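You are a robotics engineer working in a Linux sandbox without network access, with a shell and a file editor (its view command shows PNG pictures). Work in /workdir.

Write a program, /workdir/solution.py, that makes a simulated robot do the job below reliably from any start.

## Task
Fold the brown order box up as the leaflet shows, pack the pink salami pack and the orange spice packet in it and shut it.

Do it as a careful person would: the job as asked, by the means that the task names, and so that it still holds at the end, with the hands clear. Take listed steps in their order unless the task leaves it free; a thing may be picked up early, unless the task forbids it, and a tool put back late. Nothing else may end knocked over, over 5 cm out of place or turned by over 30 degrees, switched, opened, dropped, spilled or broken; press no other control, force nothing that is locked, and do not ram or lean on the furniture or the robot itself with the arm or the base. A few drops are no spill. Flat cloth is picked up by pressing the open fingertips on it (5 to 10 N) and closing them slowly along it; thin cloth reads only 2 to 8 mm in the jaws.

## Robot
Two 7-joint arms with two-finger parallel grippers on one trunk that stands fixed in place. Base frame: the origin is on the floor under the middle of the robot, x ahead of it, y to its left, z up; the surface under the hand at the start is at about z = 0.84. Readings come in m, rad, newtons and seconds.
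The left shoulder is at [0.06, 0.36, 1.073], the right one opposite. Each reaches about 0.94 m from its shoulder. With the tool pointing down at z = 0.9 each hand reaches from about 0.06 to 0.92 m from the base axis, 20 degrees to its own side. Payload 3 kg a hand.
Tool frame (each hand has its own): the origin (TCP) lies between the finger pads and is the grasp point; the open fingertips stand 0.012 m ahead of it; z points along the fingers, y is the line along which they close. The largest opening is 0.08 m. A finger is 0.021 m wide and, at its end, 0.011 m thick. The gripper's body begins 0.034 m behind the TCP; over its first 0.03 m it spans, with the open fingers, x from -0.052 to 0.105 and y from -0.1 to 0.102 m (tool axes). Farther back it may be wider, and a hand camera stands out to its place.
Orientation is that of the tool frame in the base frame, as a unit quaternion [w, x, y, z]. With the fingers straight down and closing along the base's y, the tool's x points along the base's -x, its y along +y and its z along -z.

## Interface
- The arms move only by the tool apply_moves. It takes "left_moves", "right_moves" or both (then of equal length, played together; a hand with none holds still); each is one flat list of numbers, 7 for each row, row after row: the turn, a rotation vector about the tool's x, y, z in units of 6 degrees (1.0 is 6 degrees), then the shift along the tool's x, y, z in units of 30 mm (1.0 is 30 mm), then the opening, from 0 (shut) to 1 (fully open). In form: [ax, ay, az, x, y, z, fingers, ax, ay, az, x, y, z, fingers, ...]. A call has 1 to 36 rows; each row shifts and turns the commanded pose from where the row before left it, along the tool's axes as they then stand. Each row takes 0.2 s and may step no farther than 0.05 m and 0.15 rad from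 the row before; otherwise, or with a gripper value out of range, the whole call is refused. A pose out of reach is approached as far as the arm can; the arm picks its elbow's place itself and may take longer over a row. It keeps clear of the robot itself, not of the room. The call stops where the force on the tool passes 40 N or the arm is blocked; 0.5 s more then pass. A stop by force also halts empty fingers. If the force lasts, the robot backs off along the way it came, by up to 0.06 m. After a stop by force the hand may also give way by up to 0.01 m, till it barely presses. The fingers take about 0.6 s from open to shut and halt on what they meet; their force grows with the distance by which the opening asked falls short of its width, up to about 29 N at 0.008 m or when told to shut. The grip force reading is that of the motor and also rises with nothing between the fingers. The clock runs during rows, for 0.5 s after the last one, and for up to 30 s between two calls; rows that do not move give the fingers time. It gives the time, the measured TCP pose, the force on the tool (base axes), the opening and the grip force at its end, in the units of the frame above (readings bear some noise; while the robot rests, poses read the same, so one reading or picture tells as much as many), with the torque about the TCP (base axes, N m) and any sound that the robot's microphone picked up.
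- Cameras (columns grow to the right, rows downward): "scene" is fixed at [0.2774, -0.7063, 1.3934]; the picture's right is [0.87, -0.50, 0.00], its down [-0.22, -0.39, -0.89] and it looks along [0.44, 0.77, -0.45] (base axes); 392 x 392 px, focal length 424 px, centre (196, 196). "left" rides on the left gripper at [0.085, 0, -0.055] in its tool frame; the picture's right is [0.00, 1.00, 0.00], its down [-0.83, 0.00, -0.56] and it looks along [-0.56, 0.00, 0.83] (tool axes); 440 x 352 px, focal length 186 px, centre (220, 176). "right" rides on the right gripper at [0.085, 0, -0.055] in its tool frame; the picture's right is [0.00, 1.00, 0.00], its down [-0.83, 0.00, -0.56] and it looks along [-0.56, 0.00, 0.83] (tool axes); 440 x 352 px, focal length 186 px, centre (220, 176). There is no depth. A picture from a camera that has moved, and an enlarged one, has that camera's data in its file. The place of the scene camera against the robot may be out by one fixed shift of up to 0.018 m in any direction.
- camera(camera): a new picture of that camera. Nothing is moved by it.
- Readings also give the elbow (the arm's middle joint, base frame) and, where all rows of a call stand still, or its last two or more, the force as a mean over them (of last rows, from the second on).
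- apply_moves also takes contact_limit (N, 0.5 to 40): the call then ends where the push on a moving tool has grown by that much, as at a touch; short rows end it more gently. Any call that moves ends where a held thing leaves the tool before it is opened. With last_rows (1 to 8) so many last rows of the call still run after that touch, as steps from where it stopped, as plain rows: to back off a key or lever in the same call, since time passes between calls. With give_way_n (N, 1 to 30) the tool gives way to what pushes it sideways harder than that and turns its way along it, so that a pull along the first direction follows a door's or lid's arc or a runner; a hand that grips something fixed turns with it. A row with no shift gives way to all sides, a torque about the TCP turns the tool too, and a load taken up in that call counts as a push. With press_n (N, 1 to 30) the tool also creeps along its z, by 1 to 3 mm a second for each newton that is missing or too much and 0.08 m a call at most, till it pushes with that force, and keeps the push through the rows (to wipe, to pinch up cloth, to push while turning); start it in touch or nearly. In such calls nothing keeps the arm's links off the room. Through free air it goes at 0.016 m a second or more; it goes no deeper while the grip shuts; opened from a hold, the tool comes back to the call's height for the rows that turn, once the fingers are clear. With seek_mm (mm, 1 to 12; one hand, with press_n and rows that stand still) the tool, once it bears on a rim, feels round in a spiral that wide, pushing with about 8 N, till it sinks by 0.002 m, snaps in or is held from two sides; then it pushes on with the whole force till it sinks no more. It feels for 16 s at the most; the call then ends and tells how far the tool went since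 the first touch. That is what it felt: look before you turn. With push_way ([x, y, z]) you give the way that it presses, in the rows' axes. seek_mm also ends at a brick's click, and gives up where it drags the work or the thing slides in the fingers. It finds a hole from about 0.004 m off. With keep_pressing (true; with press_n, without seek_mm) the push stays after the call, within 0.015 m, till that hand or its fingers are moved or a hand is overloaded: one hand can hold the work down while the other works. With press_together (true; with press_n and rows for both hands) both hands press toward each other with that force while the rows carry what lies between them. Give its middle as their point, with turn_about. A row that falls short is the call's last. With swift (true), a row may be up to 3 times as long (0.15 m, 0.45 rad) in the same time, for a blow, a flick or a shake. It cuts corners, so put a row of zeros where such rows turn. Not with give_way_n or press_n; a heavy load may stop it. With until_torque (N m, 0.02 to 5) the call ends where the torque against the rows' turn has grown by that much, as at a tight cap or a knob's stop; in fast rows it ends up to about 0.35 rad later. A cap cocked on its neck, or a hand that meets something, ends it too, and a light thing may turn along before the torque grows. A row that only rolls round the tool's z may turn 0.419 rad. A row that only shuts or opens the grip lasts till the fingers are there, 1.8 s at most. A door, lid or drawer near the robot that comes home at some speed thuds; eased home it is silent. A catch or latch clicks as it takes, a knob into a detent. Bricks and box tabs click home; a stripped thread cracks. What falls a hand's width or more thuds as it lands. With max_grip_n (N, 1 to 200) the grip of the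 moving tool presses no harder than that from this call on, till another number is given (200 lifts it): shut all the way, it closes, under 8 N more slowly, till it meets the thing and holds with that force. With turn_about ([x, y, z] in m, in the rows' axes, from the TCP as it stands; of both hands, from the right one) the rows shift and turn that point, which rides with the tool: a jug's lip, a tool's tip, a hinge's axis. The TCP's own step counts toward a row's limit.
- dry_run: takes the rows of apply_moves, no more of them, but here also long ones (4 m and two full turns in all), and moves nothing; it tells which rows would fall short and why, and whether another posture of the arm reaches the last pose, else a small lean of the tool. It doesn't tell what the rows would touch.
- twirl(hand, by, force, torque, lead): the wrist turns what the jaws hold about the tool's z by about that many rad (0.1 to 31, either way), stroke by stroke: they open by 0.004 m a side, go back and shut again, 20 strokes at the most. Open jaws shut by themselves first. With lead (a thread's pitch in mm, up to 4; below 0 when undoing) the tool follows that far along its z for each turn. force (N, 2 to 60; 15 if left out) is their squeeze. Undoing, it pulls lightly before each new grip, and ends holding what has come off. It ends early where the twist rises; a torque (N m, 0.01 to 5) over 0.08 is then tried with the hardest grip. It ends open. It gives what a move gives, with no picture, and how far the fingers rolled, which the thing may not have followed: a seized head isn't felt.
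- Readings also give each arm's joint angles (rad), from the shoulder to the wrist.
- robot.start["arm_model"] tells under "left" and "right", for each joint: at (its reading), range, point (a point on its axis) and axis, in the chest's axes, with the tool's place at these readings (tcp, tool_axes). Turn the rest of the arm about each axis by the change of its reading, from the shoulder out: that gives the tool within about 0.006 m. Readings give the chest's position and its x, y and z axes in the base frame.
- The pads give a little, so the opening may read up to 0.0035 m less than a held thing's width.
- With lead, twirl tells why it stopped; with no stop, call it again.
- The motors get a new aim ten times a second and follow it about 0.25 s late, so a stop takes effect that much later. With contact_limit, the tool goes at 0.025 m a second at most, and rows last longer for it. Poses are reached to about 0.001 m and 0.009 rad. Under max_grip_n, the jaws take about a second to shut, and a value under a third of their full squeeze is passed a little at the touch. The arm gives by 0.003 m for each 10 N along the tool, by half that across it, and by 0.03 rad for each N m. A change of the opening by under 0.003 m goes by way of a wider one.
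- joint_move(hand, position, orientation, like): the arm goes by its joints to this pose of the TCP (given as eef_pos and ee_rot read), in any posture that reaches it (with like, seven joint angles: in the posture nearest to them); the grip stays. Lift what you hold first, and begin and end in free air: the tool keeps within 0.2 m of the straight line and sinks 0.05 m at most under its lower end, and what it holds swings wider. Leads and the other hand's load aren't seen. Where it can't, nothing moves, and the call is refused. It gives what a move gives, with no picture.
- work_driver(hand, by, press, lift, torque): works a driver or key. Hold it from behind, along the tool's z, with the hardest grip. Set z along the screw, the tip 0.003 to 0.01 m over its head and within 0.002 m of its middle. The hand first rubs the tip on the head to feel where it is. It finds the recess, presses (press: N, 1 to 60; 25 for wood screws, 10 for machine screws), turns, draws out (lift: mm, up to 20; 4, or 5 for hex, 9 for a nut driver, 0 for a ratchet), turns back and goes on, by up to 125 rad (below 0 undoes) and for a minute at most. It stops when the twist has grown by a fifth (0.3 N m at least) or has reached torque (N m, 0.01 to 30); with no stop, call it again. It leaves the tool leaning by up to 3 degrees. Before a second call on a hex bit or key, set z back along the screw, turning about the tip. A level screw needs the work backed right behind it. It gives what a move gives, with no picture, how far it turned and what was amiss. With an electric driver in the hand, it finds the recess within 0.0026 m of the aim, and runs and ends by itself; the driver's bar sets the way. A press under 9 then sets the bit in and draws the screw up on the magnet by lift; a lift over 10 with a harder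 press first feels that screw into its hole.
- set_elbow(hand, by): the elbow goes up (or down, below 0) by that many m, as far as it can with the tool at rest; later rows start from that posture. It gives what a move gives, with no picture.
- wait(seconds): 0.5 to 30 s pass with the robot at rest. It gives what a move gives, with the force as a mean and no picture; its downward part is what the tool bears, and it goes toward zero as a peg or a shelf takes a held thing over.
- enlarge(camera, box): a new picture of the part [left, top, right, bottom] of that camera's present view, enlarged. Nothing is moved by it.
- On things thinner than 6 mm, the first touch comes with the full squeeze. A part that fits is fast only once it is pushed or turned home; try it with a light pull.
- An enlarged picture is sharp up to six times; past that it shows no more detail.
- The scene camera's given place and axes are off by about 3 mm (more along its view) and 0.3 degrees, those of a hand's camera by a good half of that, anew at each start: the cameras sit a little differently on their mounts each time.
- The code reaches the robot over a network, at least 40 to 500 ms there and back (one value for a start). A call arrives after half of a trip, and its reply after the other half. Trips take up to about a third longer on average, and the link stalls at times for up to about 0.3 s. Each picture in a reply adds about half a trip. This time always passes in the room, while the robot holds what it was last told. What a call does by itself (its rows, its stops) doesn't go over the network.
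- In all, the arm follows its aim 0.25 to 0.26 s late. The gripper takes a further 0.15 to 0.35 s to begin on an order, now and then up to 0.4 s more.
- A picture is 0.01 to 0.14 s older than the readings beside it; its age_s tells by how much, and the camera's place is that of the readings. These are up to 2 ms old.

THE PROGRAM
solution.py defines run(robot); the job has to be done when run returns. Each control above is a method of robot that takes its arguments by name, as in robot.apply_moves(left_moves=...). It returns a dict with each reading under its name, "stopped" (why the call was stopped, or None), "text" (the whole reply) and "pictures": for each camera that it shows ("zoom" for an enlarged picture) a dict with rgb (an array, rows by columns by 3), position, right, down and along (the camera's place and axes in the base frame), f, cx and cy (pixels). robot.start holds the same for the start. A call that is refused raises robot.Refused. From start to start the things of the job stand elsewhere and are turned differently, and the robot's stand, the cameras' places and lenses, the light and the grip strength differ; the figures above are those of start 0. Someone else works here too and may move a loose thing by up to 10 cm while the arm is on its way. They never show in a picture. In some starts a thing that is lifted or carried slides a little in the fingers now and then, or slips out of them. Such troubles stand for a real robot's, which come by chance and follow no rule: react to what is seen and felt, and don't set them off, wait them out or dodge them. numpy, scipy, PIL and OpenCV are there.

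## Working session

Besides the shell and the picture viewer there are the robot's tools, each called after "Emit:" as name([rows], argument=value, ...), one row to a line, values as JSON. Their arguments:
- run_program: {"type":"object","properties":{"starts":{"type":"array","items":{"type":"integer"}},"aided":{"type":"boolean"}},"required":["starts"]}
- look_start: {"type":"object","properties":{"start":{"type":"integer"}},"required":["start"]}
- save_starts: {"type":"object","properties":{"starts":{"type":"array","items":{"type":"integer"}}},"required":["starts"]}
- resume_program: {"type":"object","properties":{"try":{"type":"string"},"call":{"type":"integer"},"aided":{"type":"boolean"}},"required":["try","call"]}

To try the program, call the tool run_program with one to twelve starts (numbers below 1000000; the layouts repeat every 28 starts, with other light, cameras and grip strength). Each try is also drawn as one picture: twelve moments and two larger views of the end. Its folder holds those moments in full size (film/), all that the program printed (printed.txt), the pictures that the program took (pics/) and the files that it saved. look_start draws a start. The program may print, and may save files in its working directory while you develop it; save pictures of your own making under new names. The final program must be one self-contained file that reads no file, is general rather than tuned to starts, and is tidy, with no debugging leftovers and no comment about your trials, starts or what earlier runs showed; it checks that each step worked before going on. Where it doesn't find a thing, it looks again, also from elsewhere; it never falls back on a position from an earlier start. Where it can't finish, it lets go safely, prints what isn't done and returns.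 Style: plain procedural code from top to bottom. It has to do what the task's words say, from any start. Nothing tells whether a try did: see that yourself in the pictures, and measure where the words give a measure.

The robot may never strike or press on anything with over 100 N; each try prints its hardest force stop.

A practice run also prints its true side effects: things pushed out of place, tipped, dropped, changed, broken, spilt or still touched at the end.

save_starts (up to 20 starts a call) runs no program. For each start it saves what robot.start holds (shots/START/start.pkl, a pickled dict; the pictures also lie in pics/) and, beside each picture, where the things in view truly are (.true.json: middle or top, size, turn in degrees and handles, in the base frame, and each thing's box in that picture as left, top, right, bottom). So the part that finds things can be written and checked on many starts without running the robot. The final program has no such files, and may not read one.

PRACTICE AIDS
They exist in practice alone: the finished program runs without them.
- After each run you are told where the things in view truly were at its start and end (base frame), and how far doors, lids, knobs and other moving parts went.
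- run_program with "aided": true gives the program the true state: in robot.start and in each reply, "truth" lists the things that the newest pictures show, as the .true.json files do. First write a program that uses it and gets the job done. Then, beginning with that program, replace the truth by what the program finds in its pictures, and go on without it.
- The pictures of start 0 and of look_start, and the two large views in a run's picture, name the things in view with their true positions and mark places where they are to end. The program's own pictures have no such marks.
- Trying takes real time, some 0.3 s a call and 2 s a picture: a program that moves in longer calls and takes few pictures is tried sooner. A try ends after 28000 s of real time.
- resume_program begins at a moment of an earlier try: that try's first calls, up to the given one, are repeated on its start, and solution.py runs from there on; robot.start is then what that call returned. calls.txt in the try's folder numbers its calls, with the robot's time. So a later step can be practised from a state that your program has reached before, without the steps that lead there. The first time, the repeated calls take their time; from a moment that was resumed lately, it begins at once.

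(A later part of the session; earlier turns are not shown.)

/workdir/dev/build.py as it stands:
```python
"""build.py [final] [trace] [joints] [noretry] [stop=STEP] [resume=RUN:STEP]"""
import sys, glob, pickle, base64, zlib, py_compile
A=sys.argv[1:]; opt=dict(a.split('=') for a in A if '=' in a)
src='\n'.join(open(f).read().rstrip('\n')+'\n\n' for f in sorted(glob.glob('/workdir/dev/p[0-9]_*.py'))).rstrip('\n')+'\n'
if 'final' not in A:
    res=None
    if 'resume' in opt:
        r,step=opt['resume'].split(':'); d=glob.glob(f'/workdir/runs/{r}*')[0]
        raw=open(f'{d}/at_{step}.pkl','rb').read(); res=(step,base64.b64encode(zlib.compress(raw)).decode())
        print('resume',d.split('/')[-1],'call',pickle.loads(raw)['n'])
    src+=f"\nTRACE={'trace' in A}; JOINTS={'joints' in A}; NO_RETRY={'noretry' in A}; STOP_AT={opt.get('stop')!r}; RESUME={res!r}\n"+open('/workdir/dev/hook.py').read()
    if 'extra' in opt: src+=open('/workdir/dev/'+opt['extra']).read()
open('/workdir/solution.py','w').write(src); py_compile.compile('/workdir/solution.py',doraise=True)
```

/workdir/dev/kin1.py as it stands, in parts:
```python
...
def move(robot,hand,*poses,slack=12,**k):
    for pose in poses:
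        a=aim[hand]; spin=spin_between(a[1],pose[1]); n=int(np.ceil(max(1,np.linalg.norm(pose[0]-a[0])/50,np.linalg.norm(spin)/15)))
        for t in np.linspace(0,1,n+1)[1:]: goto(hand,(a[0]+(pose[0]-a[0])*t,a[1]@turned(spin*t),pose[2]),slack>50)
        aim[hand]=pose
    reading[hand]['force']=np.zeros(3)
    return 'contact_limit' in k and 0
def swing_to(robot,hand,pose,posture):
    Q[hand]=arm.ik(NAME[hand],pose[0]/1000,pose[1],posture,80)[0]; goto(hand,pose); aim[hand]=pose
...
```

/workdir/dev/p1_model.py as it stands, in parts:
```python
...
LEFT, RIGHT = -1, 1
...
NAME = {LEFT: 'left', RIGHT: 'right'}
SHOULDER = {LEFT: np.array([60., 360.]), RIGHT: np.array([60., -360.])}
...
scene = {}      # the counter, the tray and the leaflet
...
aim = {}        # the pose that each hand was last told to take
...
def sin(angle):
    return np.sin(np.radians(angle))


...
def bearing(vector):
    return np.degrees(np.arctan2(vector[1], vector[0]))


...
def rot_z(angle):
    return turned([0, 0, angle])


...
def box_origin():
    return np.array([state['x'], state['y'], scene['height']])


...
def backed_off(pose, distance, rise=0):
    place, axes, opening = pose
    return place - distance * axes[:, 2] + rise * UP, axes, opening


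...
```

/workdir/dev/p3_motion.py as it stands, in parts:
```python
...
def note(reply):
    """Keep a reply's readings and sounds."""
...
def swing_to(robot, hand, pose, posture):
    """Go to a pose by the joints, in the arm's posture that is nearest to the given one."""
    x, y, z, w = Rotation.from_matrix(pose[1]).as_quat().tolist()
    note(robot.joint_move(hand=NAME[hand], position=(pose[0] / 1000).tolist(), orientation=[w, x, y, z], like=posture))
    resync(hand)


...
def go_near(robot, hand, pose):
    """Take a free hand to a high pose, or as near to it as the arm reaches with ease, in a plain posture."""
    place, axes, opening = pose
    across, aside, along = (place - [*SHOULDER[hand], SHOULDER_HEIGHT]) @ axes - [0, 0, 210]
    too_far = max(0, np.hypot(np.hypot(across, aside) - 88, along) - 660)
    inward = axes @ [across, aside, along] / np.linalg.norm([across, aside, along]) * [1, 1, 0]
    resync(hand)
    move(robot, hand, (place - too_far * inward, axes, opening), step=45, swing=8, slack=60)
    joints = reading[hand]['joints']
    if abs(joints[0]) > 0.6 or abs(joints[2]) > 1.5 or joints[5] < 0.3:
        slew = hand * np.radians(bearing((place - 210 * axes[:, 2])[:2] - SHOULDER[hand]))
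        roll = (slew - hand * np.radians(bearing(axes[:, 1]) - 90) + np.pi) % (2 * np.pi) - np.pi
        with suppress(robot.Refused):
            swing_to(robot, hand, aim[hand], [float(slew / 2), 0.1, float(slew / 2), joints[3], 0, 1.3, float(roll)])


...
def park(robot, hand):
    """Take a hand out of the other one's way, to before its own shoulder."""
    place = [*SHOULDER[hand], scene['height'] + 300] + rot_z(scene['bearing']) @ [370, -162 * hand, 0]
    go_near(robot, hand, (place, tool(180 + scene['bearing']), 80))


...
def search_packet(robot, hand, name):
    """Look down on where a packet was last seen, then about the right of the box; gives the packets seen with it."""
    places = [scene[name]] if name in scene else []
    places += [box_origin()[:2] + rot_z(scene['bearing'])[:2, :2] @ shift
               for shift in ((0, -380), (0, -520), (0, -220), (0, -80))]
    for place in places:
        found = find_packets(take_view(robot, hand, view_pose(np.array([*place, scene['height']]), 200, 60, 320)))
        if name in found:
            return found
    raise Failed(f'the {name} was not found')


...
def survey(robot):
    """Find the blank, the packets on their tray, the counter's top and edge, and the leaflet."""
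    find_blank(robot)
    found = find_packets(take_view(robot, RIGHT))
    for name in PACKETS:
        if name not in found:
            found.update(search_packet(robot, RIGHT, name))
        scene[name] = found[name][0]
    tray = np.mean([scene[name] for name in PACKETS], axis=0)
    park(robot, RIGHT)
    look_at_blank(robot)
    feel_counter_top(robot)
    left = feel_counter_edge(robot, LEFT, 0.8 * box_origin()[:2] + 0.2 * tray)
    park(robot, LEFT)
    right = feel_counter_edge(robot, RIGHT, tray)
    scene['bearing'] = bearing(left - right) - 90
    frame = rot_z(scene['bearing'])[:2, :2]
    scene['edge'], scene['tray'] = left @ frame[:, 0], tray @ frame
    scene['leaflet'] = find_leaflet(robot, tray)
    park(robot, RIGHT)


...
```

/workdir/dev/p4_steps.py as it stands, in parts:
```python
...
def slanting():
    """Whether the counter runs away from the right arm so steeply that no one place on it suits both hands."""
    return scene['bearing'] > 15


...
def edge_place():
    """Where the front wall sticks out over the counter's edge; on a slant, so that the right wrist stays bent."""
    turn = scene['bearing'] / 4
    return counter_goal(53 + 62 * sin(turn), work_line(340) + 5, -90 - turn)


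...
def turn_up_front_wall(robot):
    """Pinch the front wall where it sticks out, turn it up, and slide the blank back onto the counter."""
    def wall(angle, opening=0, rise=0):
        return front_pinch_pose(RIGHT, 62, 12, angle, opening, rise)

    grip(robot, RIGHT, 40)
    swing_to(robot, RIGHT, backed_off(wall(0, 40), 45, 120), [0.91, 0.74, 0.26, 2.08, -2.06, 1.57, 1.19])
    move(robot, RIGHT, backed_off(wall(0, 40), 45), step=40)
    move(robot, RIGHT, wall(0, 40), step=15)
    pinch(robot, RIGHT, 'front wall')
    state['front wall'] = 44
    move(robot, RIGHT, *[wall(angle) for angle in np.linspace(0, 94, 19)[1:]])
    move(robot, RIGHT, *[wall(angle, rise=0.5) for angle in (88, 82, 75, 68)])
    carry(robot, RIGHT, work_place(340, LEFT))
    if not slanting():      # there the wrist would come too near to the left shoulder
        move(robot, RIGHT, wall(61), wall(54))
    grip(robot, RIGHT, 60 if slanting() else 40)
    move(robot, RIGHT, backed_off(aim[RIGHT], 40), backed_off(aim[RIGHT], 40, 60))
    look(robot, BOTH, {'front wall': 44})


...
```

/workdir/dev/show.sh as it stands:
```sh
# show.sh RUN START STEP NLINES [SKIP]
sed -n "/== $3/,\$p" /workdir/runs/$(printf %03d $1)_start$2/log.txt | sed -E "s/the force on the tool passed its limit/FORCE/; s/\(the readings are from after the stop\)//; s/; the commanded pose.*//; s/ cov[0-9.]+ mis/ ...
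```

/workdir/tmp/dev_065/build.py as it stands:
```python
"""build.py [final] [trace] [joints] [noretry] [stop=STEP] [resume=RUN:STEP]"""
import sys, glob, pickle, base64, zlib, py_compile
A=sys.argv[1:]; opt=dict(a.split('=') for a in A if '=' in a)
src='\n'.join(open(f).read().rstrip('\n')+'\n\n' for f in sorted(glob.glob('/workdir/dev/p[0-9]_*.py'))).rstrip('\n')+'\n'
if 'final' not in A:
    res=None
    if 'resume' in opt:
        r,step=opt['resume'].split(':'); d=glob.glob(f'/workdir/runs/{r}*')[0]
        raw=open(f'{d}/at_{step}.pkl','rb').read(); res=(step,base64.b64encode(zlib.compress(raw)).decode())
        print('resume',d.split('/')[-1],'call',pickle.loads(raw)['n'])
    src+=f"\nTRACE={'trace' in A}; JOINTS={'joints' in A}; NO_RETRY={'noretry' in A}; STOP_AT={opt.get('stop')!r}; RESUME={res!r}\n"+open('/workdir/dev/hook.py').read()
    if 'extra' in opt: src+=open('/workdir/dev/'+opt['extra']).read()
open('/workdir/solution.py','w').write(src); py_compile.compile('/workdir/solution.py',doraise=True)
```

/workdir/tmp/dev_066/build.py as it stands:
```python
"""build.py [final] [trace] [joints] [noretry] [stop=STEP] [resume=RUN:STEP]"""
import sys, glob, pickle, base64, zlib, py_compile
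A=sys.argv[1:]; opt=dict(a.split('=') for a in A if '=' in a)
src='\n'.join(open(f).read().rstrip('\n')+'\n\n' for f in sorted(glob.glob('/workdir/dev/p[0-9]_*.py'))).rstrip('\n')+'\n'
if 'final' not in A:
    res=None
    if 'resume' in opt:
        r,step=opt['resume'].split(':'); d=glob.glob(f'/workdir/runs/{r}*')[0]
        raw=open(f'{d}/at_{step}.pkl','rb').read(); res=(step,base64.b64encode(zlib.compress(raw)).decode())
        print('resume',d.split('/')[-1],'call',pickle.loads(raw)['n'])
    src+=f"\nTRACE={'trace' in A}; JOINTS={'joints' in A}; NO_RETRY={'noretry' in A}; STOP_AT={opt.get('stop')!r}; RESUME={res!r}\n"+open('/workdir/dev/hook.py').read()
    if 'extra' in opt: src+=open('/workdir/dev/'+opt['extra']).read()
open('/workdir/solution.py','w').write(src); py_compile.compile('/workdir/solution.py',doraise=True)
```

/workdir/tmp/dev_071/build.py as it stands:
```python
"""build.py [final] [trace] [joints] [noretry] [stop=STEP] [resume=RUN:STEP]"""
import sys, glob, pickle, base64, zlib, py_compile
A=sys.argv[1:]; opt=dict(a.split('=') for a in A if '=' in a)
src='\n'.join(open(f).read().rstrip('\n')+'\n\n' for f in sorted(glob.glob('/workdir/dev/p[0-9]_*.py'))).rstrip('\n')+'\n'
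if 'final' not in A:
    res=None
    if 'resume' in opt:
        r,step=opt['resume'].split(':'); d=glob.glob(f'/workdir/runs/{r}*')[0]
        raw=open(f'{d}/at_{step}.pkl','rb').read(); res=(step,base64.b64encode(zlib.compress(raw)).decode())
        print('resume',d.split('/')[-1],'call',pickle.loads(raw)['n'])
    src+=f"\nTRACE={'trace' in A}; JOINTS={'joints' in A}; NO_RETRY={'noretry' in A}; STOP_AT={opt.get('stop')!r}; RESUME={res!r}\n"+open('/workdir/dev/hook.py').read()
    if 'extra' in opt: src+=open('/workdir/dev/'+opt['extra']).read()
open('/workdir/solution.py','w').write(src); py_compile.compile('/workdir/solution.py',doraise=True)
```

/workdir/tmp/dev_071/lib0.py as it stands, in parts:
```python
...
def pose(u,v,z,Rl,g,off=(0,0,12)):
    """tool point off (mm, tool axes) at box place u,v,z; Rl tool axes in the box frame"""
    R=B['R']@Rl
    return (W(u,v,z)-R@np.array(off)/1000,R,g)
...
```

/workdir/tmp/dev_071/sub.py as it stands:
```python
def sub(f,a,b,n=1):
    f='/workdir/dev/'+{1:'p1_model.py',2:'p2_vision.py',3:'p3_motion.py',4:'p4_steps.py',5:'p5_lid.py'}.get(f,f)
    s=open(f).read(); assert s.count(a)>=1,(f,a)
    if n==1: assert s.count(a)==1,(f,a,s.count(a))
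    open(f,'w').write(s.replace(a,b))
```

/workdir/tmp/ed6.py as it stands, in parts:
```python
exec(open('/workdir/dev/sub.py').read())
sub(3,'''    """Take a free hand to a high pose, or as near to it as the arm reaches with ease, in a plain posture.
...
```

```bash
cd /workdir; cat dev/p5_lid.py
```

```text
# ---------------------------------------------------------------- the lid's flaps

def lid_point(elevation, u, radius, inward=0):
    """A point of the lid's plane for a lid that rises at `elevation` from straight back."""
    return lid_hinge(state['back wall']) + rot_x(elevation) @ [u, radius, inward]


def fold_wing(robot, side):
    """Raise the lid by its wing, pinch the wing and turn it in, then smooth it down onto the lid."""
    def under(u, v, z, opening=80):
        return put([side * u, v, z], tool(90 - 90 * side, 45), opening, (0, -side * opening / 2, 12))

    def pinched(elevation, angle, opening=0):
        axes = rot_x(elevation) @ rot_y(-side * angle)
        point = lid_point(elevation, side * 77, 53) + axes @ [side * 37, 0, 0]
        return put(point, axes @ rot_x(-90) @ tool(90 - 90 * side, 52), opening, (0, 0, 0))

    def smoothing(elevation, angle, distance, opening=56):
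        point = lid_point(elevation, side * 77, 48) + rot_x(elevation) @ rot_y(-side * angle) @ [side * distance, 0, -1.5]
        return put(point, rot_y(side * 22) @ tool(-90 + side * 12, 15), opening, (0, -side * opening / 2, 12))

    low = lid_point(lid_elevation(), 0, 67) - 30 * UP
    high = lid_hinge(state['back wall']) + [0, 18, 44]
    move(robot, side, under(170, low[1], low[2] + 90), under(150, low[1], low[2] + 10), step=40)
    move(robot, side, under(112, *low[1:]), step=15)
    move(robot, side, *[under(112 - 8 * t, low[1] + (high[1] - low[1]) * t, low[2] + (high[2] - low[2]) * sin(90 * t), 80 - 48 * t)
                        for t in np.linspace(0, 1, 9)[1:]])
    move(robot, side, pinched(72, 0, 24), step=10)
    pinch(robot, side, 'wing')
    move(robot, side, *[pinched(np.interp(t, (0, 0.4, 1), (72, 48, 55)), 90 * t) for t in np.linspace(0, 1, 17)[1:]], swing=8)
    grip(robot, side, 12)
    move(robot, side, smoothing(48, 90, 30, 24), smoothing(40, 105, 32), smoothing(28, 125, 36), step=6)
    move(robot, side, smoothing(15, 145, 40), smoothing(7, 163, 41), step=6, slack=40)
    move(robot, side, smoothing(12, 150, 38), smoothing(25, 120, 35), smoothing(32, 85, 35), step=4)
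    move(robot, side, smoothing(35, 75, 40), smoothing(35, 80, 80))
    move(robot, side, shifted(side, [side * 80, -30, 80]))


def fold_tuck(robot):
    """Raise the lid, pinch the tuck and fold it in while the lid goes back again."""
    axes = tool(180, 20)

    def behind(elevation, radius, opening=80, gap=0):
        return put(lid_point(elevation, -30, radius) + [0, gap + 1.5, 0], axes, opening, (0, opening / 2, 0))

    def pinched(elevation, angle, opening=0):
        point = lid_point(elevation, -30, 89.7) + rot_x(elevation + angle) @ [0, 44, 0]
        return put(point, rot_x(elevation + angle - 90) @ axes, opening, (0, 0, 0))

    now = lid_elevation()
    move(robot, LEFT, behind(now + 22, 200), behind(now + 4, 172), behind(now - 6, 144, gap=10), step=40)
    move(robot, LEFT, *[behind(e, np.interp(e, (now, 80), (138, 132)), np.interp(e, (45, 80), (80, 24)))
                        for e in np.linspace(now - 6, 78, 11)])
    move(robot, LEFT, pinched(78, 3, 24), step=10)
    pinch(robot, LEFT, 'tuck')
    move(robot, LEFT, *[pinched(78 - 73 * t, 3 + 107 * t) for t in np.linspace(0, 1, 16)[1:]])
    move(robot, LEFT, *[pinched(5 + 25 * t, 110 - 50 * t) for t in np.linspace(0, 1, 11)[1:]])
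    grip(robot, LEFT, 30)
    move(robot, LEFT, backed_off(aim[LEFT], 50))


def check_wing(robot, side, hands):
    """From its own side, all that shows of a wing's angle is whether it is past about 50 degrees."""
    look(robot, hands, {('wing', side): 92})
    require(state['wing', side] > 45, f'the {NAME[side]} wing does not stay folded')
    state['wing', side] = 92
    done.add(('wing', side))


def prepare_right_wing(robot):
    take_side_wall(robot, LEFT, worker=RIGHT)
    look(robot, [RIGHT])
    if state['wing', RIGHT] < 45:
        fold_wing(robot, RIGHT)
    release(robot, LEFT, 24)
    check_wing(robot, RIGHT, BOTH)


def prepare_left_wing(robot):
    take_side_wall(robot, RIGHT)
    look(robot, [LEFT])
    if state['wing', LEFT] < 45:
        fold_wing(robot, LEFT)
    check_wing(robot, LEFT, [LEFT])


def prepare_tuck(robot):
    take_side_wall(robot, RIGHT)
    if state['tuck'] < 35:
        fold_tuck(robot)
    release(robot, RIGHT, 24)
    look(robot, BOTH, {'tuck': 55})
    require(state['tuck'] > 35, 'the tuck does not stay folded')


# ---------------------------------------------------------------- packing

def grasp_pose(middle, direction, height, opening, offset=0j):
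    """A hand across a packet, leaning so that the finger on the side of the tray's rim is the higher one."""
    axes = tool(direction)
    outward = (middle - rot_z(scene['bearing'])[:2, :2] @ scene['tray']) @ axes[:2, 1]
    place = np.array([*middle, scene['height'] + height]) + rot_z(direction) @ [offset.real, offset.imag, 0]
    return place, axes @ rot_x(np.clip(-outward / 4, -5, 5)), opening


def grasp_offset(name, found):
    """How far along and across a packet the hand must be from its middle for the fingers to miss the other one."""
    (length, width), (middle, direction) = PACKETS[name], found[name]
    offsets = np.array([along + across * 1j for along in np.linspace(-length / 2, length / 2, 23) for across in (-4, 0, 4)])
    fingers = [along + side * (width / 2 + 19) * 1j for along in (-11, 0, 11) for side in BOTH]
    fingers = complex(*middle) + unit(direction) * (offsets[:, None] + fingers)
    room = np.full(len(offsets), 3.)
    for other in found.keys() - {name}:
        local = (fingers - complex(*found[other][0])) * unit(-found[other][1])
        gaps = np.maximum(abs(local.real) - PACKETS[other][0] / 2, abs(local.imag) - PACKETS[other][1] / 2)
        room = np.minimum(room, gaps.min(1))
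    return offsets[np.argmax(room - 0.03 * abs(offsets.real) - 0.2 * abs(offsets.imag))]


def pick_up(robot, hand, name):
    """Grasp a packet; gives how far from its middle it is held."""
    width = PACKETS[name][1]
    found = search_packet(robot, hand, name)
    for _ in range(4):
        scene[name] = found[name][0]
        move(robot, hand, grasp_pose(*found[name], PACKET_TOP + 100, 80), step=40)
        closer = find_packets(take_view(robot, hand))
        found.update(closer if name in closer else search_packet(robot, hand, name))
        if np.linalg.norm(found[name][0] - scene[name]) < 10:
            break
    offset = grasp_offset(name, found)
    high, near, down = (grasp_pose(*found[name], PACKET_TOP + rise, width + 14, offset) for rise in (100, 22, 2))
    move(robot, hand, high, near, step=20)
    move(robot, hand, down, contact_limit=10)
    require(reading[hand]['place'][2] < down[0][2] + 5, f'the fingers did not get down beside the {name}')
    grip(robot, hand, 0, max_grip_n=25)
    require(abs(reading[hand]['opening'] - width) < 7, f'the {NAME[hand]} hand did not get hold of the {name}')
    return offset.real


def lies_in_box(robot, hand, name, top):
    """Whether a packet is seen lying in the box, with its top that high."""
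    view = take_view(robot, hand, view_pose(box_origin(), state['yaw'] + 90 - 90 * hand, 30, 330))
    patches = (to_box(unproject(view, pixels, top)) for pixels in blobs(view[name], 200))
    return any(np.all(np.abs(points[:, :2]) < [88, 52]) for points in patches)


def pack(robot, name, floor):
    """Lay a packet lengthwise into the box, on what lies `floor` above the counter there."""
    hand, width = LEFT if slanting() else RIGHT, PACKETS[name][1]
    if hand == LEFT:
        park(robot, RIGHT)
    if (name, 'lifted') in done and lies_in_box(robot, hand, name, floor + 18):
        return
    offset = hand * np.clip(pick_up(robot, hand, name), -42, 42)
    done.add((name, 'lifted'))
    move(robot, hand, backed_off(aim[hand], 0, 85), step=15)
    if hand == RIGHT:
        look(robot, [LEFT])
    middle = (state['front wall'] - state['back wall']) / 2 + 4
    axes = rot_x(7) @ tool(90 - 90 * hand)
    move(robot, hand, put([190, -15, 95], axes), put([offset, middle - 8, 95], axes), step=20)
    require(reading[hand]['opening'] > width - 7, f'the {name} slipped out of the hand')
    move(robot, hand, put([offset, middle, 46], axes), step=8)
    grip(robot, hand, width + 6, max_grip_n=200)
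    move(robot, hand, backed_off(aim[hand], 60), step=15)
    require(lies_in_box(robot, hand, name, floor + 18), f'the {name} does not lie in the box')


def place_for_packing(robot):
    if slanting():
        hold_front_wall(robot, RIGHT)
        release(robot, RIGHT, 32)
        look(robot, BOTH)


def pack_salami(robot):
    pack(robot, 'salami pack', 3)


def pack_spice(robot):
    pack(robot, 'spice packet', 21)


# ---------------------------------------------------------------- shutting

def hold_wall_top(robot):
    """Hold the box down with the right fingertips, clear of the lid and of the other arm."""
    def fingers(u, z):
        return put([u, -6, z], tool(0, 40), 56, (3, 0, 12))

    move(robot, RIGHT, fingers(150, 130), fingers(90, 80), step=40)
    move(robot, RIGHT, fingers(90, 66), step=10)
    bear_down(robot, RIGHT, 30)


def leave_wall_top(robot):
    ease_off(robot, RIGHT)
    move(robot, RIGHT, shifted(RIGHT, [0, 0, 12]), shifted(RIGHT, [70, 0, 90]))


def tuck_point(back_wall, elevation, angle, distance):
    """A point on the outer face of the tuck, at a distance from its crease."""
    return (lid_hinge(back_wall) + rot_x(elevation) @ [-30, 89.7, 0]
            + rot_x(elevation + angle) @ [0, distance, -CARD / 2])


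def push_lid_over(robot):
    """Push the lid over with the far finger, which only ever slides outward on the tuck, since inward it would jam."""
    wall, now, tuck = min(state['back wall'], 85), lid_elevation(), state['tuck']

    def finger(elevation, gap=0, rise=0):
        point = tuck_point(wall, elevation, tuck + 6, np.interp(elevation - now, (0, 30, 110), (18, 26, 32)))
        return put(point + [0, gap, rise], tool(180, 10), 80, (9, 40, 12))

    gap = 14 + max(0, 36 * cos(now + tuck))
    move(robot, LEFT, finger(now, gap, 70), step=40)
    move(robot, LEFT, finger(now, gap), step=20)
    for first, last in ((now, (now + 125) / 2), ((now + 125) / 2, 125), (125, 162), (162, 105)):
        move(robot, LEFT, *[finger(elevation) for elevation in np.linspace(first, last, int(abs(last - first) / 4) + 2)])
    move(robot, LEFT, finger(105, 0, 40))


def bring_lid_over(robot):
    """Fold the lid forward, far enough that it stays there."""
    look(robot, BOTH)
    if lid_elevation() < 105:
        hold_wall_top(robot)
        push_lid_over(robot)
        leave_wall_top(robot)
        look(robot, BOTH, {'lid': 38, 'tuck': 48})
    require(lid_elevation() > 105, 'the lid does not stay forward')


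def guide_tuck_in(robot):
    """Bend the tuck under with the near finger, and lower it behind the front wall."""
    def finger(*stage, gap=0):
        point = tuck_point(*stage) + rot_x(stage[1] + stage[2]) @ [0, 0, -gap]
        return put(point, rot_x(6) @ tool(180, 10), 80, (9, -40, 12))

    wall, now, tuck = state['back wall'], lid_elevation(), state['tuck']
    move(robot, LEFT, backed_off(finger(wall, now, tuck, 38, gap=40), 30), finger(wall, now, tuck, 38, gap=12), step=30)
    move(robot, LEFT, finger(wall, (now + 136) / 2, 75, 37), finger(wall, 136, 92, 36), finger(83, 136, 100, 36),
         finger(81, 138, 106, 35), step=5)
    move(robot, LEFT, finger(81, 146, 106, 35), finger(81, 152, 104, 34), finger(82, 156, 102, 32), step=4)


def lid_press_pose(elevation, radius, opening=80):
    """The far finger on the lid; once that is down, the near one stands before the front wall."""
    point = lid_hinge(82) + rot_x(elevation) @ [-30, radius, -CARD / 2]
    return put(point, rot_x(6) @ tool(180, 10), opening, (9, opening / 2, 12))


def sink_tuck(robot):
    """Draw the lid down with the far finger while the near one keeps the tuck behind the front wall."""
    start, end = aim[LEFT][0], lid_press_pose(160, 35, 62)
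    for opening in (76.4, 72.8, 69.2, 65.6, 62):
        move(robot, LEFT, (end[0] + (start - end[0]) * (opening - 62) / 18, end[1], opening))
    move(robot, LEFT, *[lid_press_pose(160, 35, opening) for opening in (66, 71, 76, 80, 80, 80)])


def press_lid_down(robot):
    """Press the lid shut, and squeeze: that draws the back wall upright and pushes the front wall upright."""
    move(robot, LEFT, *[lid_press_pose(160 + 18 * t, 35 + 3 * t) for t in np.linspace(0, 1, 6)], step=6)
    push_till_felt(robot, LEFT, 12, -UP)
    place, axes, _ = shifted(LEFT, [0, 2, 0])
    push(robot, LEFT, 12, -UP, *[(place, axes, opening) for opening in (74, 68, 62, 56, 50, 50, 50, 50)])
    move(robot, LEFT, shifted(LEFT, [0, -2, 8]), step=3)
    move(robot, LEFT, shifted(LEFT, [0, -4, 60]))


def shut_lid(robot):
    hold_wall_top(robot)
    if lid_elevation() < 143:
        guide_tuck_in(robot)
        sink_tuck(robot)
    else:
        move(robot, LEFT, backed_off(lid_press_pose(160, 35), 70), backed_off(lid_press_pose(160, 35), 20), step=40)
    press_lid_down(robot)
    leave_wall_top(robot)
    look(robot, BOTH, {'back wall': 88, 'lid': 92, 'tuck': 88}, height=110)
    require(lid_elevation() > 171, 'the lid does not stay shut')


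# ---------------------------------------------------------------- the job

def let_go(robot):
    """Open both hands and take them clear, each to its own side; the one that holds the box down goes last."""
    for hand in sorted(BOTH, key=lambda hand: (hand in pressing, -reading[hand]['place'][2])):
        try:
            ease_off(robot, hand)
            grip(robot, hand, min(80, reading[hand]['opening'] + 16), max_grip_n=200)
            place, axes, opening = backed_off(aim[hand], 50)
            aside = max(0, 200 - hand * (state['y'] - place[1]))
            clear = place + [0, -hand * aside, max(0, scene['height'] + 220 - place[2])]
            move(robot, hand, (place, axes, opening), (clear, axes, opening), step=20, slack=150)
        except (Failed, robot.Refused) as trouble:
            print(f'while letting go: {trouble}')


def attempt(robot, step):
    """Do a step; where it fails, let go, look again and try anew."""
    for tries in range(3):
        try:
            if tries and step not in (survey, lay_blank_ready):
                look(robot, BOTH)
            step(robot)
            return True
        except (Failed, robot.Refused) as trouble:
            print(f'{step.__name__}: {trouble}')
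            let_go(robot)
    return False


STEPS = [survey, lay_blank_ready, calibrate, raise_back_wall, fold_front_wall, build_right_side, open_lid_wide,
         build_left_side, prepare_right_wing, prepare_left_wing, prepare_tuck, place_for_packing, pack_salami,
         pack_spice, bring_lid_over, shut_lid]


def begin(robot):
    note(robot.start)
    scene.update(height=840., bearing=0.)
    state.update(dict.fromkeys(CREASES, 0), x=0., y=0., yaw=0., blur=0.)
    state.update({('mount', hand, k): 0. for hand in BOTH for k in range(6)})
    for hand in BOTH:
        aim[hand] = (reading[hand]['place'], reading[hand]['axes'], 80)


def run(robot):
    begin(robot)
    for number, step in enumerate(STEPS):
        if not attempt(robot, step):
            print('Not done:', ', '.join(left.__name__.replace('_', ' ') for left in STEPS[number:]))
            return
    print('The box is folded, packed and shut.')
```

```bash
cd /workdir; cat dev/sub.py; cat tmp/g7.py; cat dev/kin1.py | head -80; sh dev/show.sh 076 85 prepare_right_wing 40
```

```text
def sub(f,a,b,n=1):
    f='/workdir/dev/'+{1:'p1_model.py',2:'p2_vision.py',3:'p3_motion.py',4:'p4_steps.py',5:'p5_lid.py'}.get(f,f)
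    s=open(f).read(); assert s.count(a)>=1,(f,a)
    if n==1: assert s.count(a)==1,(f,a,s.count(a))
    open(f,'w').write(s.replace(a,b))
exec(open('/workdir/tmp/g5.py').read().split("if __name__")[0])
scene.update(edge=505,tray=np.array([627.,-239]),leaflet=np.array([778,89.]),bearing=43.7)
def ik0(p,R,q):
    q=np.array(q,float); lim=np.array(arm.AM['left']['range'])
    for k in range(200):
        tp,tR,P,A=arm.fk('left',q); e=np.r_[p/1000-tp,0.3*Rotation.from_matrix(R@tR.T).as_rotvec()]; n=np.linalg.norm(e)
        if n<3e-4: break
        J=np.r_[np.cross(A,tp-P).T,0.3*A.T]; q=np.clip(q+J.T@np.linalg.solve(J@J.T+1e-4*np.eye(6),e*min(1,0.03/n)),lim[:,0]+.02,lim[:,1]-.02)
    return q,n
def path(q,a,b):
    spin=spin_between(a[1],b[1])
    for t in np.linspace(0,1,14)[1:]: q,e=ik0(a[0]+(b[0]-a[0])*t,a[1]@turned(spin*t),q)
    return q,e
cases={'ready':(ready_place(),lambda:[put([-108,204,60],tool(199)),put([-108,204,1],tool(199))]),
 'left':(work_place(240,LEFT),lambda:[put([-222,-12,135],tool(-90)),put([-222,-12,94],tool(-90)),put([-100,-12,90],tool(-90)),wall_pose(LEFT,20,24)]),
 'leftFW':(work_place(240,LEFT),lambda:[put([-20,-126,110],tool(-90)),put([-20,-116,22],tool(-90)),put([-20,-20,35],tool(-90))]),
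 'leftSW':(work_place(240,LEFT),lambda:[put([-85,-40,180],tool(-90,16)),put([-85,-24,50],tool(-90,16))]),
 'right':(work_place(240,RIGHT),lambda:[put([-85,-40,180],tool(-90,16)),put([-85,-24,50],tool(-90,16))]),
 'none':(work_place(240),lambda:[put([-170,70,160],tool(180,45)),put([-112,70,70],tool(180,45))])}
for sd in ((1.3,-0.9,-1.2,-0.6,0.5),(1.1,-1.2,-0.9,-0.6,0.5),(1.5,-1.2,-1.1,-0.7,0.5)):
  print(sd)
  for n,(g,f) in cases.items():
    state.update(zip(('x','y','yaw'),g)); w=watch_pose(LEFT); place,axes,_=w; hand=LEFT
    slew = hand * np.radians(bearing((place - 210 * axes[:, 2])[:2] - SHOULDER[hand]))
    roll = (slew - hand * np.radians(bearing(axes[:, 1]) - 90) + np.pi) % (2 * np.pi) - np.pi
    q,e=ik0(w[0],w[1],[slew+sd[0],sd[1],sd[2],2.2,sd[3],1.6,roll+sd[4]]); s=f'{n:7s} slew {slew:.1f} {q.round(1)} {e*1000:.0f}'
    for p in f(): q,e=path(q,w,p); w=p
    print(s,'->',q.round(1),round(e*1000))
"""offline check for the slanting counter"""
exec(open('/workdir/dev/two.py').read())
import traceback,os
Q={}; REP={}
LEAF=(781,44); TRAY=np.array([624,-251]); B=45; F45=rot_z(B)
def where():
    f=[s for s in traceback.extract_stack() if s.name not in ('move','grip','push','where','goto','sink_to','swing_to','push_till_felt','<module>','go_near','take_view','look','<listcomp>','bear_down','ease_off','pinch','lift_edge')]
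    return f[-1].name if f else '?'
def leaf(P):
    p=P[:,:3]@F45; z=p[:,2]-840
    dx=(LEAF[0]+0.35*np.clip(z,0,275)-p[:,0])*0.94; dy=p[:,1]-LEAF[1]
    d=np.c_[dx,dy,z-275]; return (np.where(d.max(1)>0,np.linalg.norm(np.maximum(d,0),axis=1),d.max(1))-P[:,3]).min()
def tray(P):
    p=P[:,:3]@F45; return (np.maximum(np.abs(p[:,:2]-TRAY).max(1)-85,p[:,2]-840-22)-P[:,3]).min()
def column(P):
    d=np.hypot(P[:,0]-60,P[:,1]-360); return (np.hypot(d,np.maximum(0,P[:,2]-1073))-75-P[:,3]).min()
def goto(hand,pose,free=False):
    q,e=arm.ik(NAME[hand],pose[0]/1000,pose[1],Q[hand],25)
    if e>2e-3:
        for q0 in ([0,0.6,0.3*hand,1.3,0,1.2,q[6]],[-0.3*hand,1.0,0.9*hand,1.3,-0.8*hand,0.9,q[6]],[0.5*hand,0,0,2.6,0,2,q[6]]):
            q2,e2=arm.ik(NAME[hand],pose[0]/1000,pose[1],q0,60)
            if e2<e-1e-3: q,e=q2,e2
    Q[hand]=q
    r=REP.setdefault((STEP,where(),NAME[hand][0]+('*' if free else '')),dict(err=0,j4=9,j4x=0,j6=9,j7=9,gap=(999,'',''),leaf=999,cleaf=999,tray=999,col=999))
    lim=arm.AM[NAME[hand]]['range'][6]
    r['err']=max(r['err'],e*1000); r['j4']=min(r['j4'],q[3]); r['j4x']=max(r['j4x'],q[3]); r['j6']=min(r['j6'],q[5]); r['gap']=min(r['gap'],gap(Q[LEFT],Q[RIGHT])); r['j7']=min(r['j7'],q[6]-lim[0],lim[1]-q[6])
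    P,N=cloud(NAME[hand],q); c=np.arange(0,len(RIM_PANEL),3); C=np.c_[rim_points(state,c,RIM_PLACE[c]),np.zeros(len(c))]
    r['leaf']=min(r['leaf'],leaf(P)); r['cleaf']=min(r['cleaf'],leaf(C)); r['tray']=min(r['tray'],tray(P),tray(C)); r['col']=min(r['col'],column(P[[n not in('4.0','5.0') for n in N]]))
    if where() in os.environ.get('V','').split(','): print(STEP,NAME[hand][0],np.round(to_box(pose[0]+12*pose[1][:,2])),np.round(q,1),'e%.0f'%(e*1000),gap(Q[LEFT],Q[RIGHT]),'leaf %.0f col %.0f'%(leaf(P),column(P[[n not in('4.0','5.0') for n in N]])))
    cl=column(P[[n not in('4.0','5.0') for n in N]]); g=gap(Q[LEFT],Q[RIGHT])
    if os.environ.get('Q') and hand==LEFT and r.setdefault('n',0)==0: r['n']=1; print(STEP,where(),np.round(q,1))
    r['q0']=(min(q[0],r.get('q0',(9,))[0]),max(q[0],r.get('q0',(0,-9))[1])); r['q1']=min(q[1],r.get('q1',9))
    for tag,val in (('col',cl),('gap',g[0]),('j4',q[3]),('j4x',-q[3])):
        if val<r.get('w'+tag,(999,))[0]: r['w'+tag]=(val,f"{np.round(to_box(pose[0]+12*pose[1][:,2]))} {np.round(q,1)} base {np.round(pose[0])}")
    reading[hand].update(place=pose[0].copy(),axes=pose[1],opening=pose[2],joints=q)
def move(robot,hand,*poses,slack=12,**k):
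    for pose in poses:
        a=aim[hand]; spin=spin_between(a[1],pose[1]); n=int(np.ceil(max(1,np.linalg.norm(pose[0]-a[0])/50,np.linalg.norm(spin)/15)))
        for t in np.linspace(0,1,n+1)[1:]: goto(hand,(a[0]+(pose[0]-a[0])*t,a[1]@turned(spin*t),pose[2]),slack>50)
        aim[hand]=pose
    reading[hand]['force']=np.zeros(3)
    return 'contact_limit' in k and 0
def swing_to(robot,hand,pose,posture):
    Q[hand]=arm.ik(NAME[hand],pose[0]/1000,pose[1],posture,80)[0]; goto(hand,pose); aim[hand]=pose
def push_till_felt(robot,hand,force,way,**k): reading[hand]['force']=-force*(rot_z(state['yaw'])@way)+3*UP
def resync(hand): pass
def sink_to(robot,hand,pose): move(robot,hand,pose)
def require(c,t): pass
def take_view(robot,hand,pose=None):
    if pose is not None: go_near(robot,hand,pose)
def fit_box(views,expected):
    state.update(expected)
    if STEP=='prepare_right_wing' and expected: state['lid']=-40
    if STEP=='prepare_left_wing' and expected: state['lid']=-40
    if STEP=='prepare_tuck': state['lid']=-40
PK={'salami pack':(np.array([594.,234]),144),'spice packet':(np.array([650.,294]),135)}
def find_packets(view): return dict(PK)
def lies_in_box(robot,hand,name,top): take_view(robot,hand,view_pose(box_origin(), state['yaw']+90-90*hand, 30, 330)); return True
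def fit_edges(*a): pass
def covered(v): return 1
class R: Refused=KeyError
scene.update(edge=505,tray=np.array([627.,-239]),leaflet=np.array([778,89.]),bearing=43.7)
for n in PACKETS: scene[n]=PK[n][0]
state.update(dict.fromkeys(CREASES,0)); state.update(zip(('x','y','yaw'),ready_place())); print('ready',np.round(ready_place()),'work',*[np.round(work_place(240,w)) for w in (None,LEFT,RIGHT)])
for h in BOTH:
    Q[h]=np.array(arm.AM[NAME[h]]['at']); p,Rr,_,_=arm.fk(NAME[h],Q[h]); aim[h]=(p*1000,Rr,80); reading[h]=dict(place=p*1000,axes=Rr,opening=80,force=np.zeros(3),joints=Q[h])
STEP='start'; park(R,RIGHT); park(R,LEFT)
for step in STEPS[2:int(os.environ.get("N",99))]:
    STEP=step.__name__; step(R)
for k,r in REP.items():
    f='*' in k[2]; bad=[t for t,c in (('err %.0f'%r['err'],r['err']>(30 if f else 2)),('j4 %.2f'%r['j4'],r['j4']<0.8 and not f),('j4 %.2f'%r['j4x'],r['j4x']>2.96),('j6 %.2f'%r['j6'],r['j6']<0.12),('j7 %.2f'%r['j7'],r['j7']<0.15),('q0 %.1f..%.1f'%r['q0'],k[2][0]=='l' and (r['q0'][0]<-0.7 or r['q0'][1]>0.75)),('q1 %.2f'%r['q1'],r['q1']<-1.6),(f"gap {r['gap']}",r['gap'][0]<14),*[(f'{n} {r[n]:.0f}',r[n]<m) for n,m in(('leaf',20),('cleaf',12),('tray',10),('col',65))]) if c]
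    if bad: print(*k,'|',', '.join(bad),*['\n      %s: %s'%(t,r['w'+t][1]) for t,lim in (('col',40),('gap',12),('j4',0.75),('j4x',-2.98)) if r['w'+t][0]<lim and not f])sed: can't read /workdir/runs/062_start85/log.txt: No such file or directory
```

```bash
cd /workdir; cat > tmp/ed9.py <<'EOF'
exec(open('/workdir/dev/sub.py').read())
sub(3,'''    """Take a free hand to a high pose, or as near to it as the arm reaches with ease, in a plain posture."""''',
'''    """Take a free hand to a high pose, or as near to it as the arm reaches with ease, in a plain posture.

    On a slanting counter the left elbow goes out instead, since the right arm passes close before it.
    """''')
sub(3,'''    if abs(joints[0]) > 0.6 or abs(joints[2]) > 1.5 or joints[5] < 0.3:
        slew = hand * np.radians(bearing((place - 210 * axes[:, 2])[:2] - SHOULDER[hand]))
        roll = (slew - hand * np.radians(bearing(axes[:, 1]) - 90) + np.pi) % (2 * np.pi) - np.pi
        with suppress(robot.Refused):
            swing_to(robot, hand, aim[hand], [float(slew / 2), 0.1, float(slew / 2), joints[3], 0, 1.3, float(roll)])
''','''    slew = hand * np.radians(bearing((place - 210 * axes[:, 2])[:2] - SHOULDER[hand]))
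    roll = (slew - hand * np.radians(bearing(axes[:, 1]) - 90) + np.pi) % (2 * np.pi) - np.pi
    with suppress(robot.Refused):
        if hand == LEFT and slanting():
            swing_to(robot, hand, aim[hand], [slew + 1.5, -1.2, -1.1, joints[3], -0.7, 1.6, roll + 0.5])
        elif abs(joints[0]) > 0.6 or abs(joints[2]) > 1.5 or joints[5] < 0.3:
            swing_to(robot, hand, aim[hand], [slew / 2, 0.1, slew / 2, joints[3], 0, 1.3, roll])
''')
sub(3,'''    note(robot.joint_move(hand=NAME[hand], position=(pose[0] / 1000).tolist(), orientation=[w, x, y, z], like=posture))
''','''    note(robot.joint_move(hand=NAME[hand], position=(pose[0] / 1000).tolist(), orientation=[w, x, y, z],
                          like=[float(angle) for angle in posture]))
''')
sub(3,'''    places += [box_origin()[:2] + rot_z(scene['bearing'])[:2, :2] @ shift
               for shift in ((0, -380), (0, -520), (0, -220), (0, -80))]
''','''    places += [660 * rot_z(bearing(box_origin()) - turn)[:2, 0] for turn in (36, 52, 20, 6)]
''')
sub(3,'''        if name not in found:
            found.update(search_packet(robot, RIGHT, name))
''','''        if name not in found:
            park(robot, LEFT)
            found.update(search_packet(robot, RIGHT, name))
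''')
sub(4,"53 + 62 * sin(turn)","53 + 104 * sin(turn)")
sub(4,'''    swing_to(robot, RIGHT, backed_off(wall(0, 40), 45, 120), [0.91, 0.74, 0.26, 2.08, -2.06, 1.57, 1.19])
    move(robot, RIGHT, backed_off(wall(0, 40), 45), step=40)
''','''    swing_to(robot, RIGHT, backed_off(wall(0, 40), 34, 120), [0.91, 0.74, 0.26, 2.08, -2.06, 1.57, 1.19])
    move(robot, RIGHT, backed_off(wall(0, 40), 34), step=40)
''')
EOF
python3 tmp/ed9.py; grep -n "def bearing" -A4 dev/p1_model.py; grep -n "def backed_off" -A8 dev/p*.py; python3 dev/kin1.py 2>&1 | cut -c1-220 | head -90; grep -h "would meet" runs/076_start*/log.txt | cut -c1-260 | head; cat dev/show.sh
```

```text
67:def bearing(vector):
68-    return np.degrees(np.arctan2(vector[1], vector[0]))
69-
70-
71-def turned(spin):
dev/p1_model.py:111:def backed_off(pose, distance, rise=0):
dev/p1_model.py-112-    place, axes, opening = pose
dev/p1_model.py-113-    return place - distance * axes[:, 2] + rise * UP, axes, opening
dev/p1_model.py-114-
dev/p1_model.py-115-
dev/p1_model.py-116-def shifted(hand, shift):
dev/p1_model.py-117-    """The hand's present aim, shifted along the box's axes."""
dev/p1_model.py-118-    place, axes, opening = aim[hand]
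dev/p1_model.py-119-    return place + rot_z(state['yaw']) @ shift, axes, opening
ready [342. 463.  -8.] work [349. 471. -46.] [421. 493. -90.] [435. 403. -90.]
calibrate calibrate l* | q0 0.1..0.8
calibrate calibrate l | j7 0.11, q0 -0.1..0.8
raise_back_wall fold_back_wall l | q0 -0.1..0.9
fold_front_wall turn_up_front_wall r | j4 0.77, col 39 
      col: [ 60. -85.   2.] [ 1.1  0.9  0.3  1.7 -2.6  1.2  1.1] base [297. 371. 842.]
fold_front_wall carry r | col 50
fold_front_wall turn_up_front_wall l* | q0 0.4..1.0
fold_front_wall turn_up_front_wall l | q0 1.0..1.0
fold_front_wall fold_front_wall l | j4 3.01, q0 0.1..1.0, col 48 
      j4x: [ -20. -121.   66.] [ 0.2 -0.8 -0.9  3.  -0.8  0.9  0. ] base [300. 513. 918.]
fold_front_wall fold_front_wall l* | q0 0.4..1.1
build_right_side hold_front_wall l | q0 0.7..0.9
build_right_side carry l | q0 0.8..0.8
build_right_side release l | q0 0.8..0.8
build_right_side hold_back_wall_upright l* | q0 0.8..1.0
build_right_side hold_back_wall_upright l | q0 0.9..1.5, leaf 17
build_right_side build_right_side l | q0 0.9..1.0
open_lid_wide release l | q0 1.0..1.0
open_lid_wide open_lid_wide l* | q0 0.2..1.0
open_lid_wide open_lid_wide l | q0 0.1..1.0
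build_left_side raise_outer_wall l* | q0 0.3..1.1
build_left_side raise_outer_wall l | q0 1.0..1.0
build_left_side fold_back_ear l | q0 0.7..1.2
build_left_side fold_front_ear l | q0 0.4..0.9
build_left_side lift_side l | q0 0.8..1.1
build_left_side raise_side l | q0 0.7..1.0
build_left_side roll_side l | q0 0.7..0.9, gap (5, 'body', 'block') 
      gap: [-77. -12.  53.] [ 0.8 -0.4 -1.4  2.7 -0.7  0.7 -0. ] base [409. 570. 905.]
build_left_side squeeze_side l | q0 1.0..1.0
build_left_side click_home l | q0 1.0..1.0
build_left_side seat_side_wall l | q0 0.9..1.0, gap (12, 'body', 'block')
build_left_side release l | q0 0.6..1.0, gap (13, 'body', 'block')
build_left_side build_left_side l* | q0 0.6..1.0
build_left_side build_left_side l | q0 1.0..1.0
prepare_right_wing take_side_wall l | q0 0.3..0.9
prepare_right_wing check_wing l* | q0 0.5..1.1
prepare_right_wing check_wing l | q0 1.0..1.0
prepare_left_wing prepare_left_wing l* | q0 0.3..0.9
prepare_left_wing fold_wing l | j4 3.00, col 57 
      j4x: [-72.  59. 118.] [-0.  -0.8 -0.9  3.  -0.8  0.5  0.5] base [338. 564. 970.]
prepare_tuck fold_tuck l | j6 0.12
place_for_packing place_for_packing l* | q0 0.3..1.0
place_for_packing place_for_packing l | q0 1.0..1.0
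pack_salami search_packet l* | q0 1.0..1.1
pack_salami search_packet l | q0 2.1..2.1
pack_salami pick_up l | q0 2.0..2.1
pack_salami pack l | q0 0.9..2.1
pack_salami lies_in_box l* | q0 1.0..1.1
pack_salami lies_in_box l | q0 1.1..1.1
pack_spice search_packet l* | q0 1.2..2.3
pack_spice search_packet l | q0 2.2..2.2
pack_spice pick_up l | q0 2.0..2.1
pack_spice pack l | q0 0.9..2.1
pack_spice lies_in_box l* | q0 1.0..1.1
pack_spice lies_in_box l | q0 1.1..1.1
bring_lid_over bring_lid_over l* | q0 0.8..1.2
bring_lid_over bring_lid_over l | q0 1.0..1.0
bring_lid_over push_lid_over l | q0 0.5..1.2
shut_lid guide_tuck_in l | q0 0.8..0.9
shut_lid sink_tuck l | q0 0.8..0.8
shut_lid press_lid_down l | q0 0.7..0.8
shut_lid shut_lid l* | q0 0.7..1.1
shut_lid shut_lid l | q0 1.1..1.1
 123 turn_up_front_wall:987 R 70,-129,26.9 F0,0,-0 w39.5 q1.2,0.8,0.2,1.9,-2.5,1.3,1.2 |  !! ["right OOR: row 3 (row 3: the arm would meet the robot's body; short by 0.025 m and 0.0 rad)"]
 129 let_go:1591 R 70,-130,27.2 F1,-0,-1 w55.9 q1.2,0.8,0.2,1.9,-2.5,1.3,1.2 |  !! ["right OOR: row 1 (row 1: the arm would meet the robot's body; short by 0.016 m and 0.0 rad)"]
 137 turn_up_front_wall:987 R 67,-127,32.9 F-1,-0,1 w39.4 q1.2,0.8,0.3,1.9,-2.5,1.3,1.2 |  !! ["right OOR: row 4 (row 4: the arm would meet the robot's body; short by 0.03 m and 0.0 rad)"]
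 143 let_go:1591 R 68,-128,32.9 F2,-0,0 w55.5 q1.2,0.7,0.3,1.9,-2.5,1.3,1.2 |  !! ["right OOR: row 1 (row 1: the arm would meet the robot's body; short by 0.016 m and 0.0 rad)"]
 151 turn_up_front_wall:987 R 69,-127,19.2 F-0,0,-0 w39.6 q1.2,0.8,0.2,1.9,-2.5,1.3,1.2 |  !! ["right OOR: row 3 (row 3: the arm would meet the robot's body; short by 0.02 m and 0.0 rad)"]
 157 let_go:1591 R 69,-128,19.0 F-1,-0,-0 w55.4 q1.2,0.8,0.2,1.9,-2.5,1.3,1.2 |  !! ["right OOR: row 1 (row 1: the arm would meet the robot's body; short by 0.016 m and 0.0 rad)"]
 126 turn_up_front_wall:987 R 68,-128,41.4 F0,-1,-0 w39.5 q1.2,0.7,0.3,1.9,-2.5,1.3,1.1 |  !! ["right OOR: row 3 (row 3: the arm would meet the robot's body; short by 0.01 m and 0.0 rad)"]
 132 let_go:1591 R 68,-128,41.2 F0,1,0 w55.5 q1.2,0.7,0.3,1.9,-2.5,1.3,1.1 |  !! ["right OOR: row 1 (row 1: the arm would meet the robot's body; short by 0.017 m and 0.0 rad)"]
 140 turn_up_front_wall:987 R 68,-129,41.5 F0,-0,0 w39.7 q1.2,0.7,0.3,1.9,-2.5,1.3,1.1 |  !! ["right OOR: row 3 (row 3: the arm would meet the robot's body; short by 0.01 m and 0.0 rad)"]
 146 let_go:1591 R 68,-129,41.6 F1,1,0 w55.5 q1.2,0.7,0.3,1.9,-2.5,1.3,1.1 |  !! ["right OOR: row 1 (row 1: the arm would meet the robot's body; short by 0.017 m and 0.0 rad)"]
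# show.sh RUN START STEP NLINES [SKIP]
sed -n "/== $3/,\$p" /workdir/runs/$(printf %03d $1)_start$2/log.txt | sed -E "s/the force on the tool passed its limit/FORCE/; s/\(the readings are from after the stop\)//; s/; the commanded pose.*//; s/ cov[0-9.]+ mis/ m/; s/ [0-9.]+s \|\|/ ||/; s/ \| *$//; s/:[0-9]+ / /; s/(left|right) OOR: row [0-9]+ \(//; s/'hardest press of base, trunk or arm so far: [0-9]+ N'//" | tail -n +${5:-1} | head -$4 | cut -c1-220
```

```bash
cd /workdir; python3 dev/build.py joints; ls runs | tail -3
```

```text
076_start29
076_start57
076_start85
```

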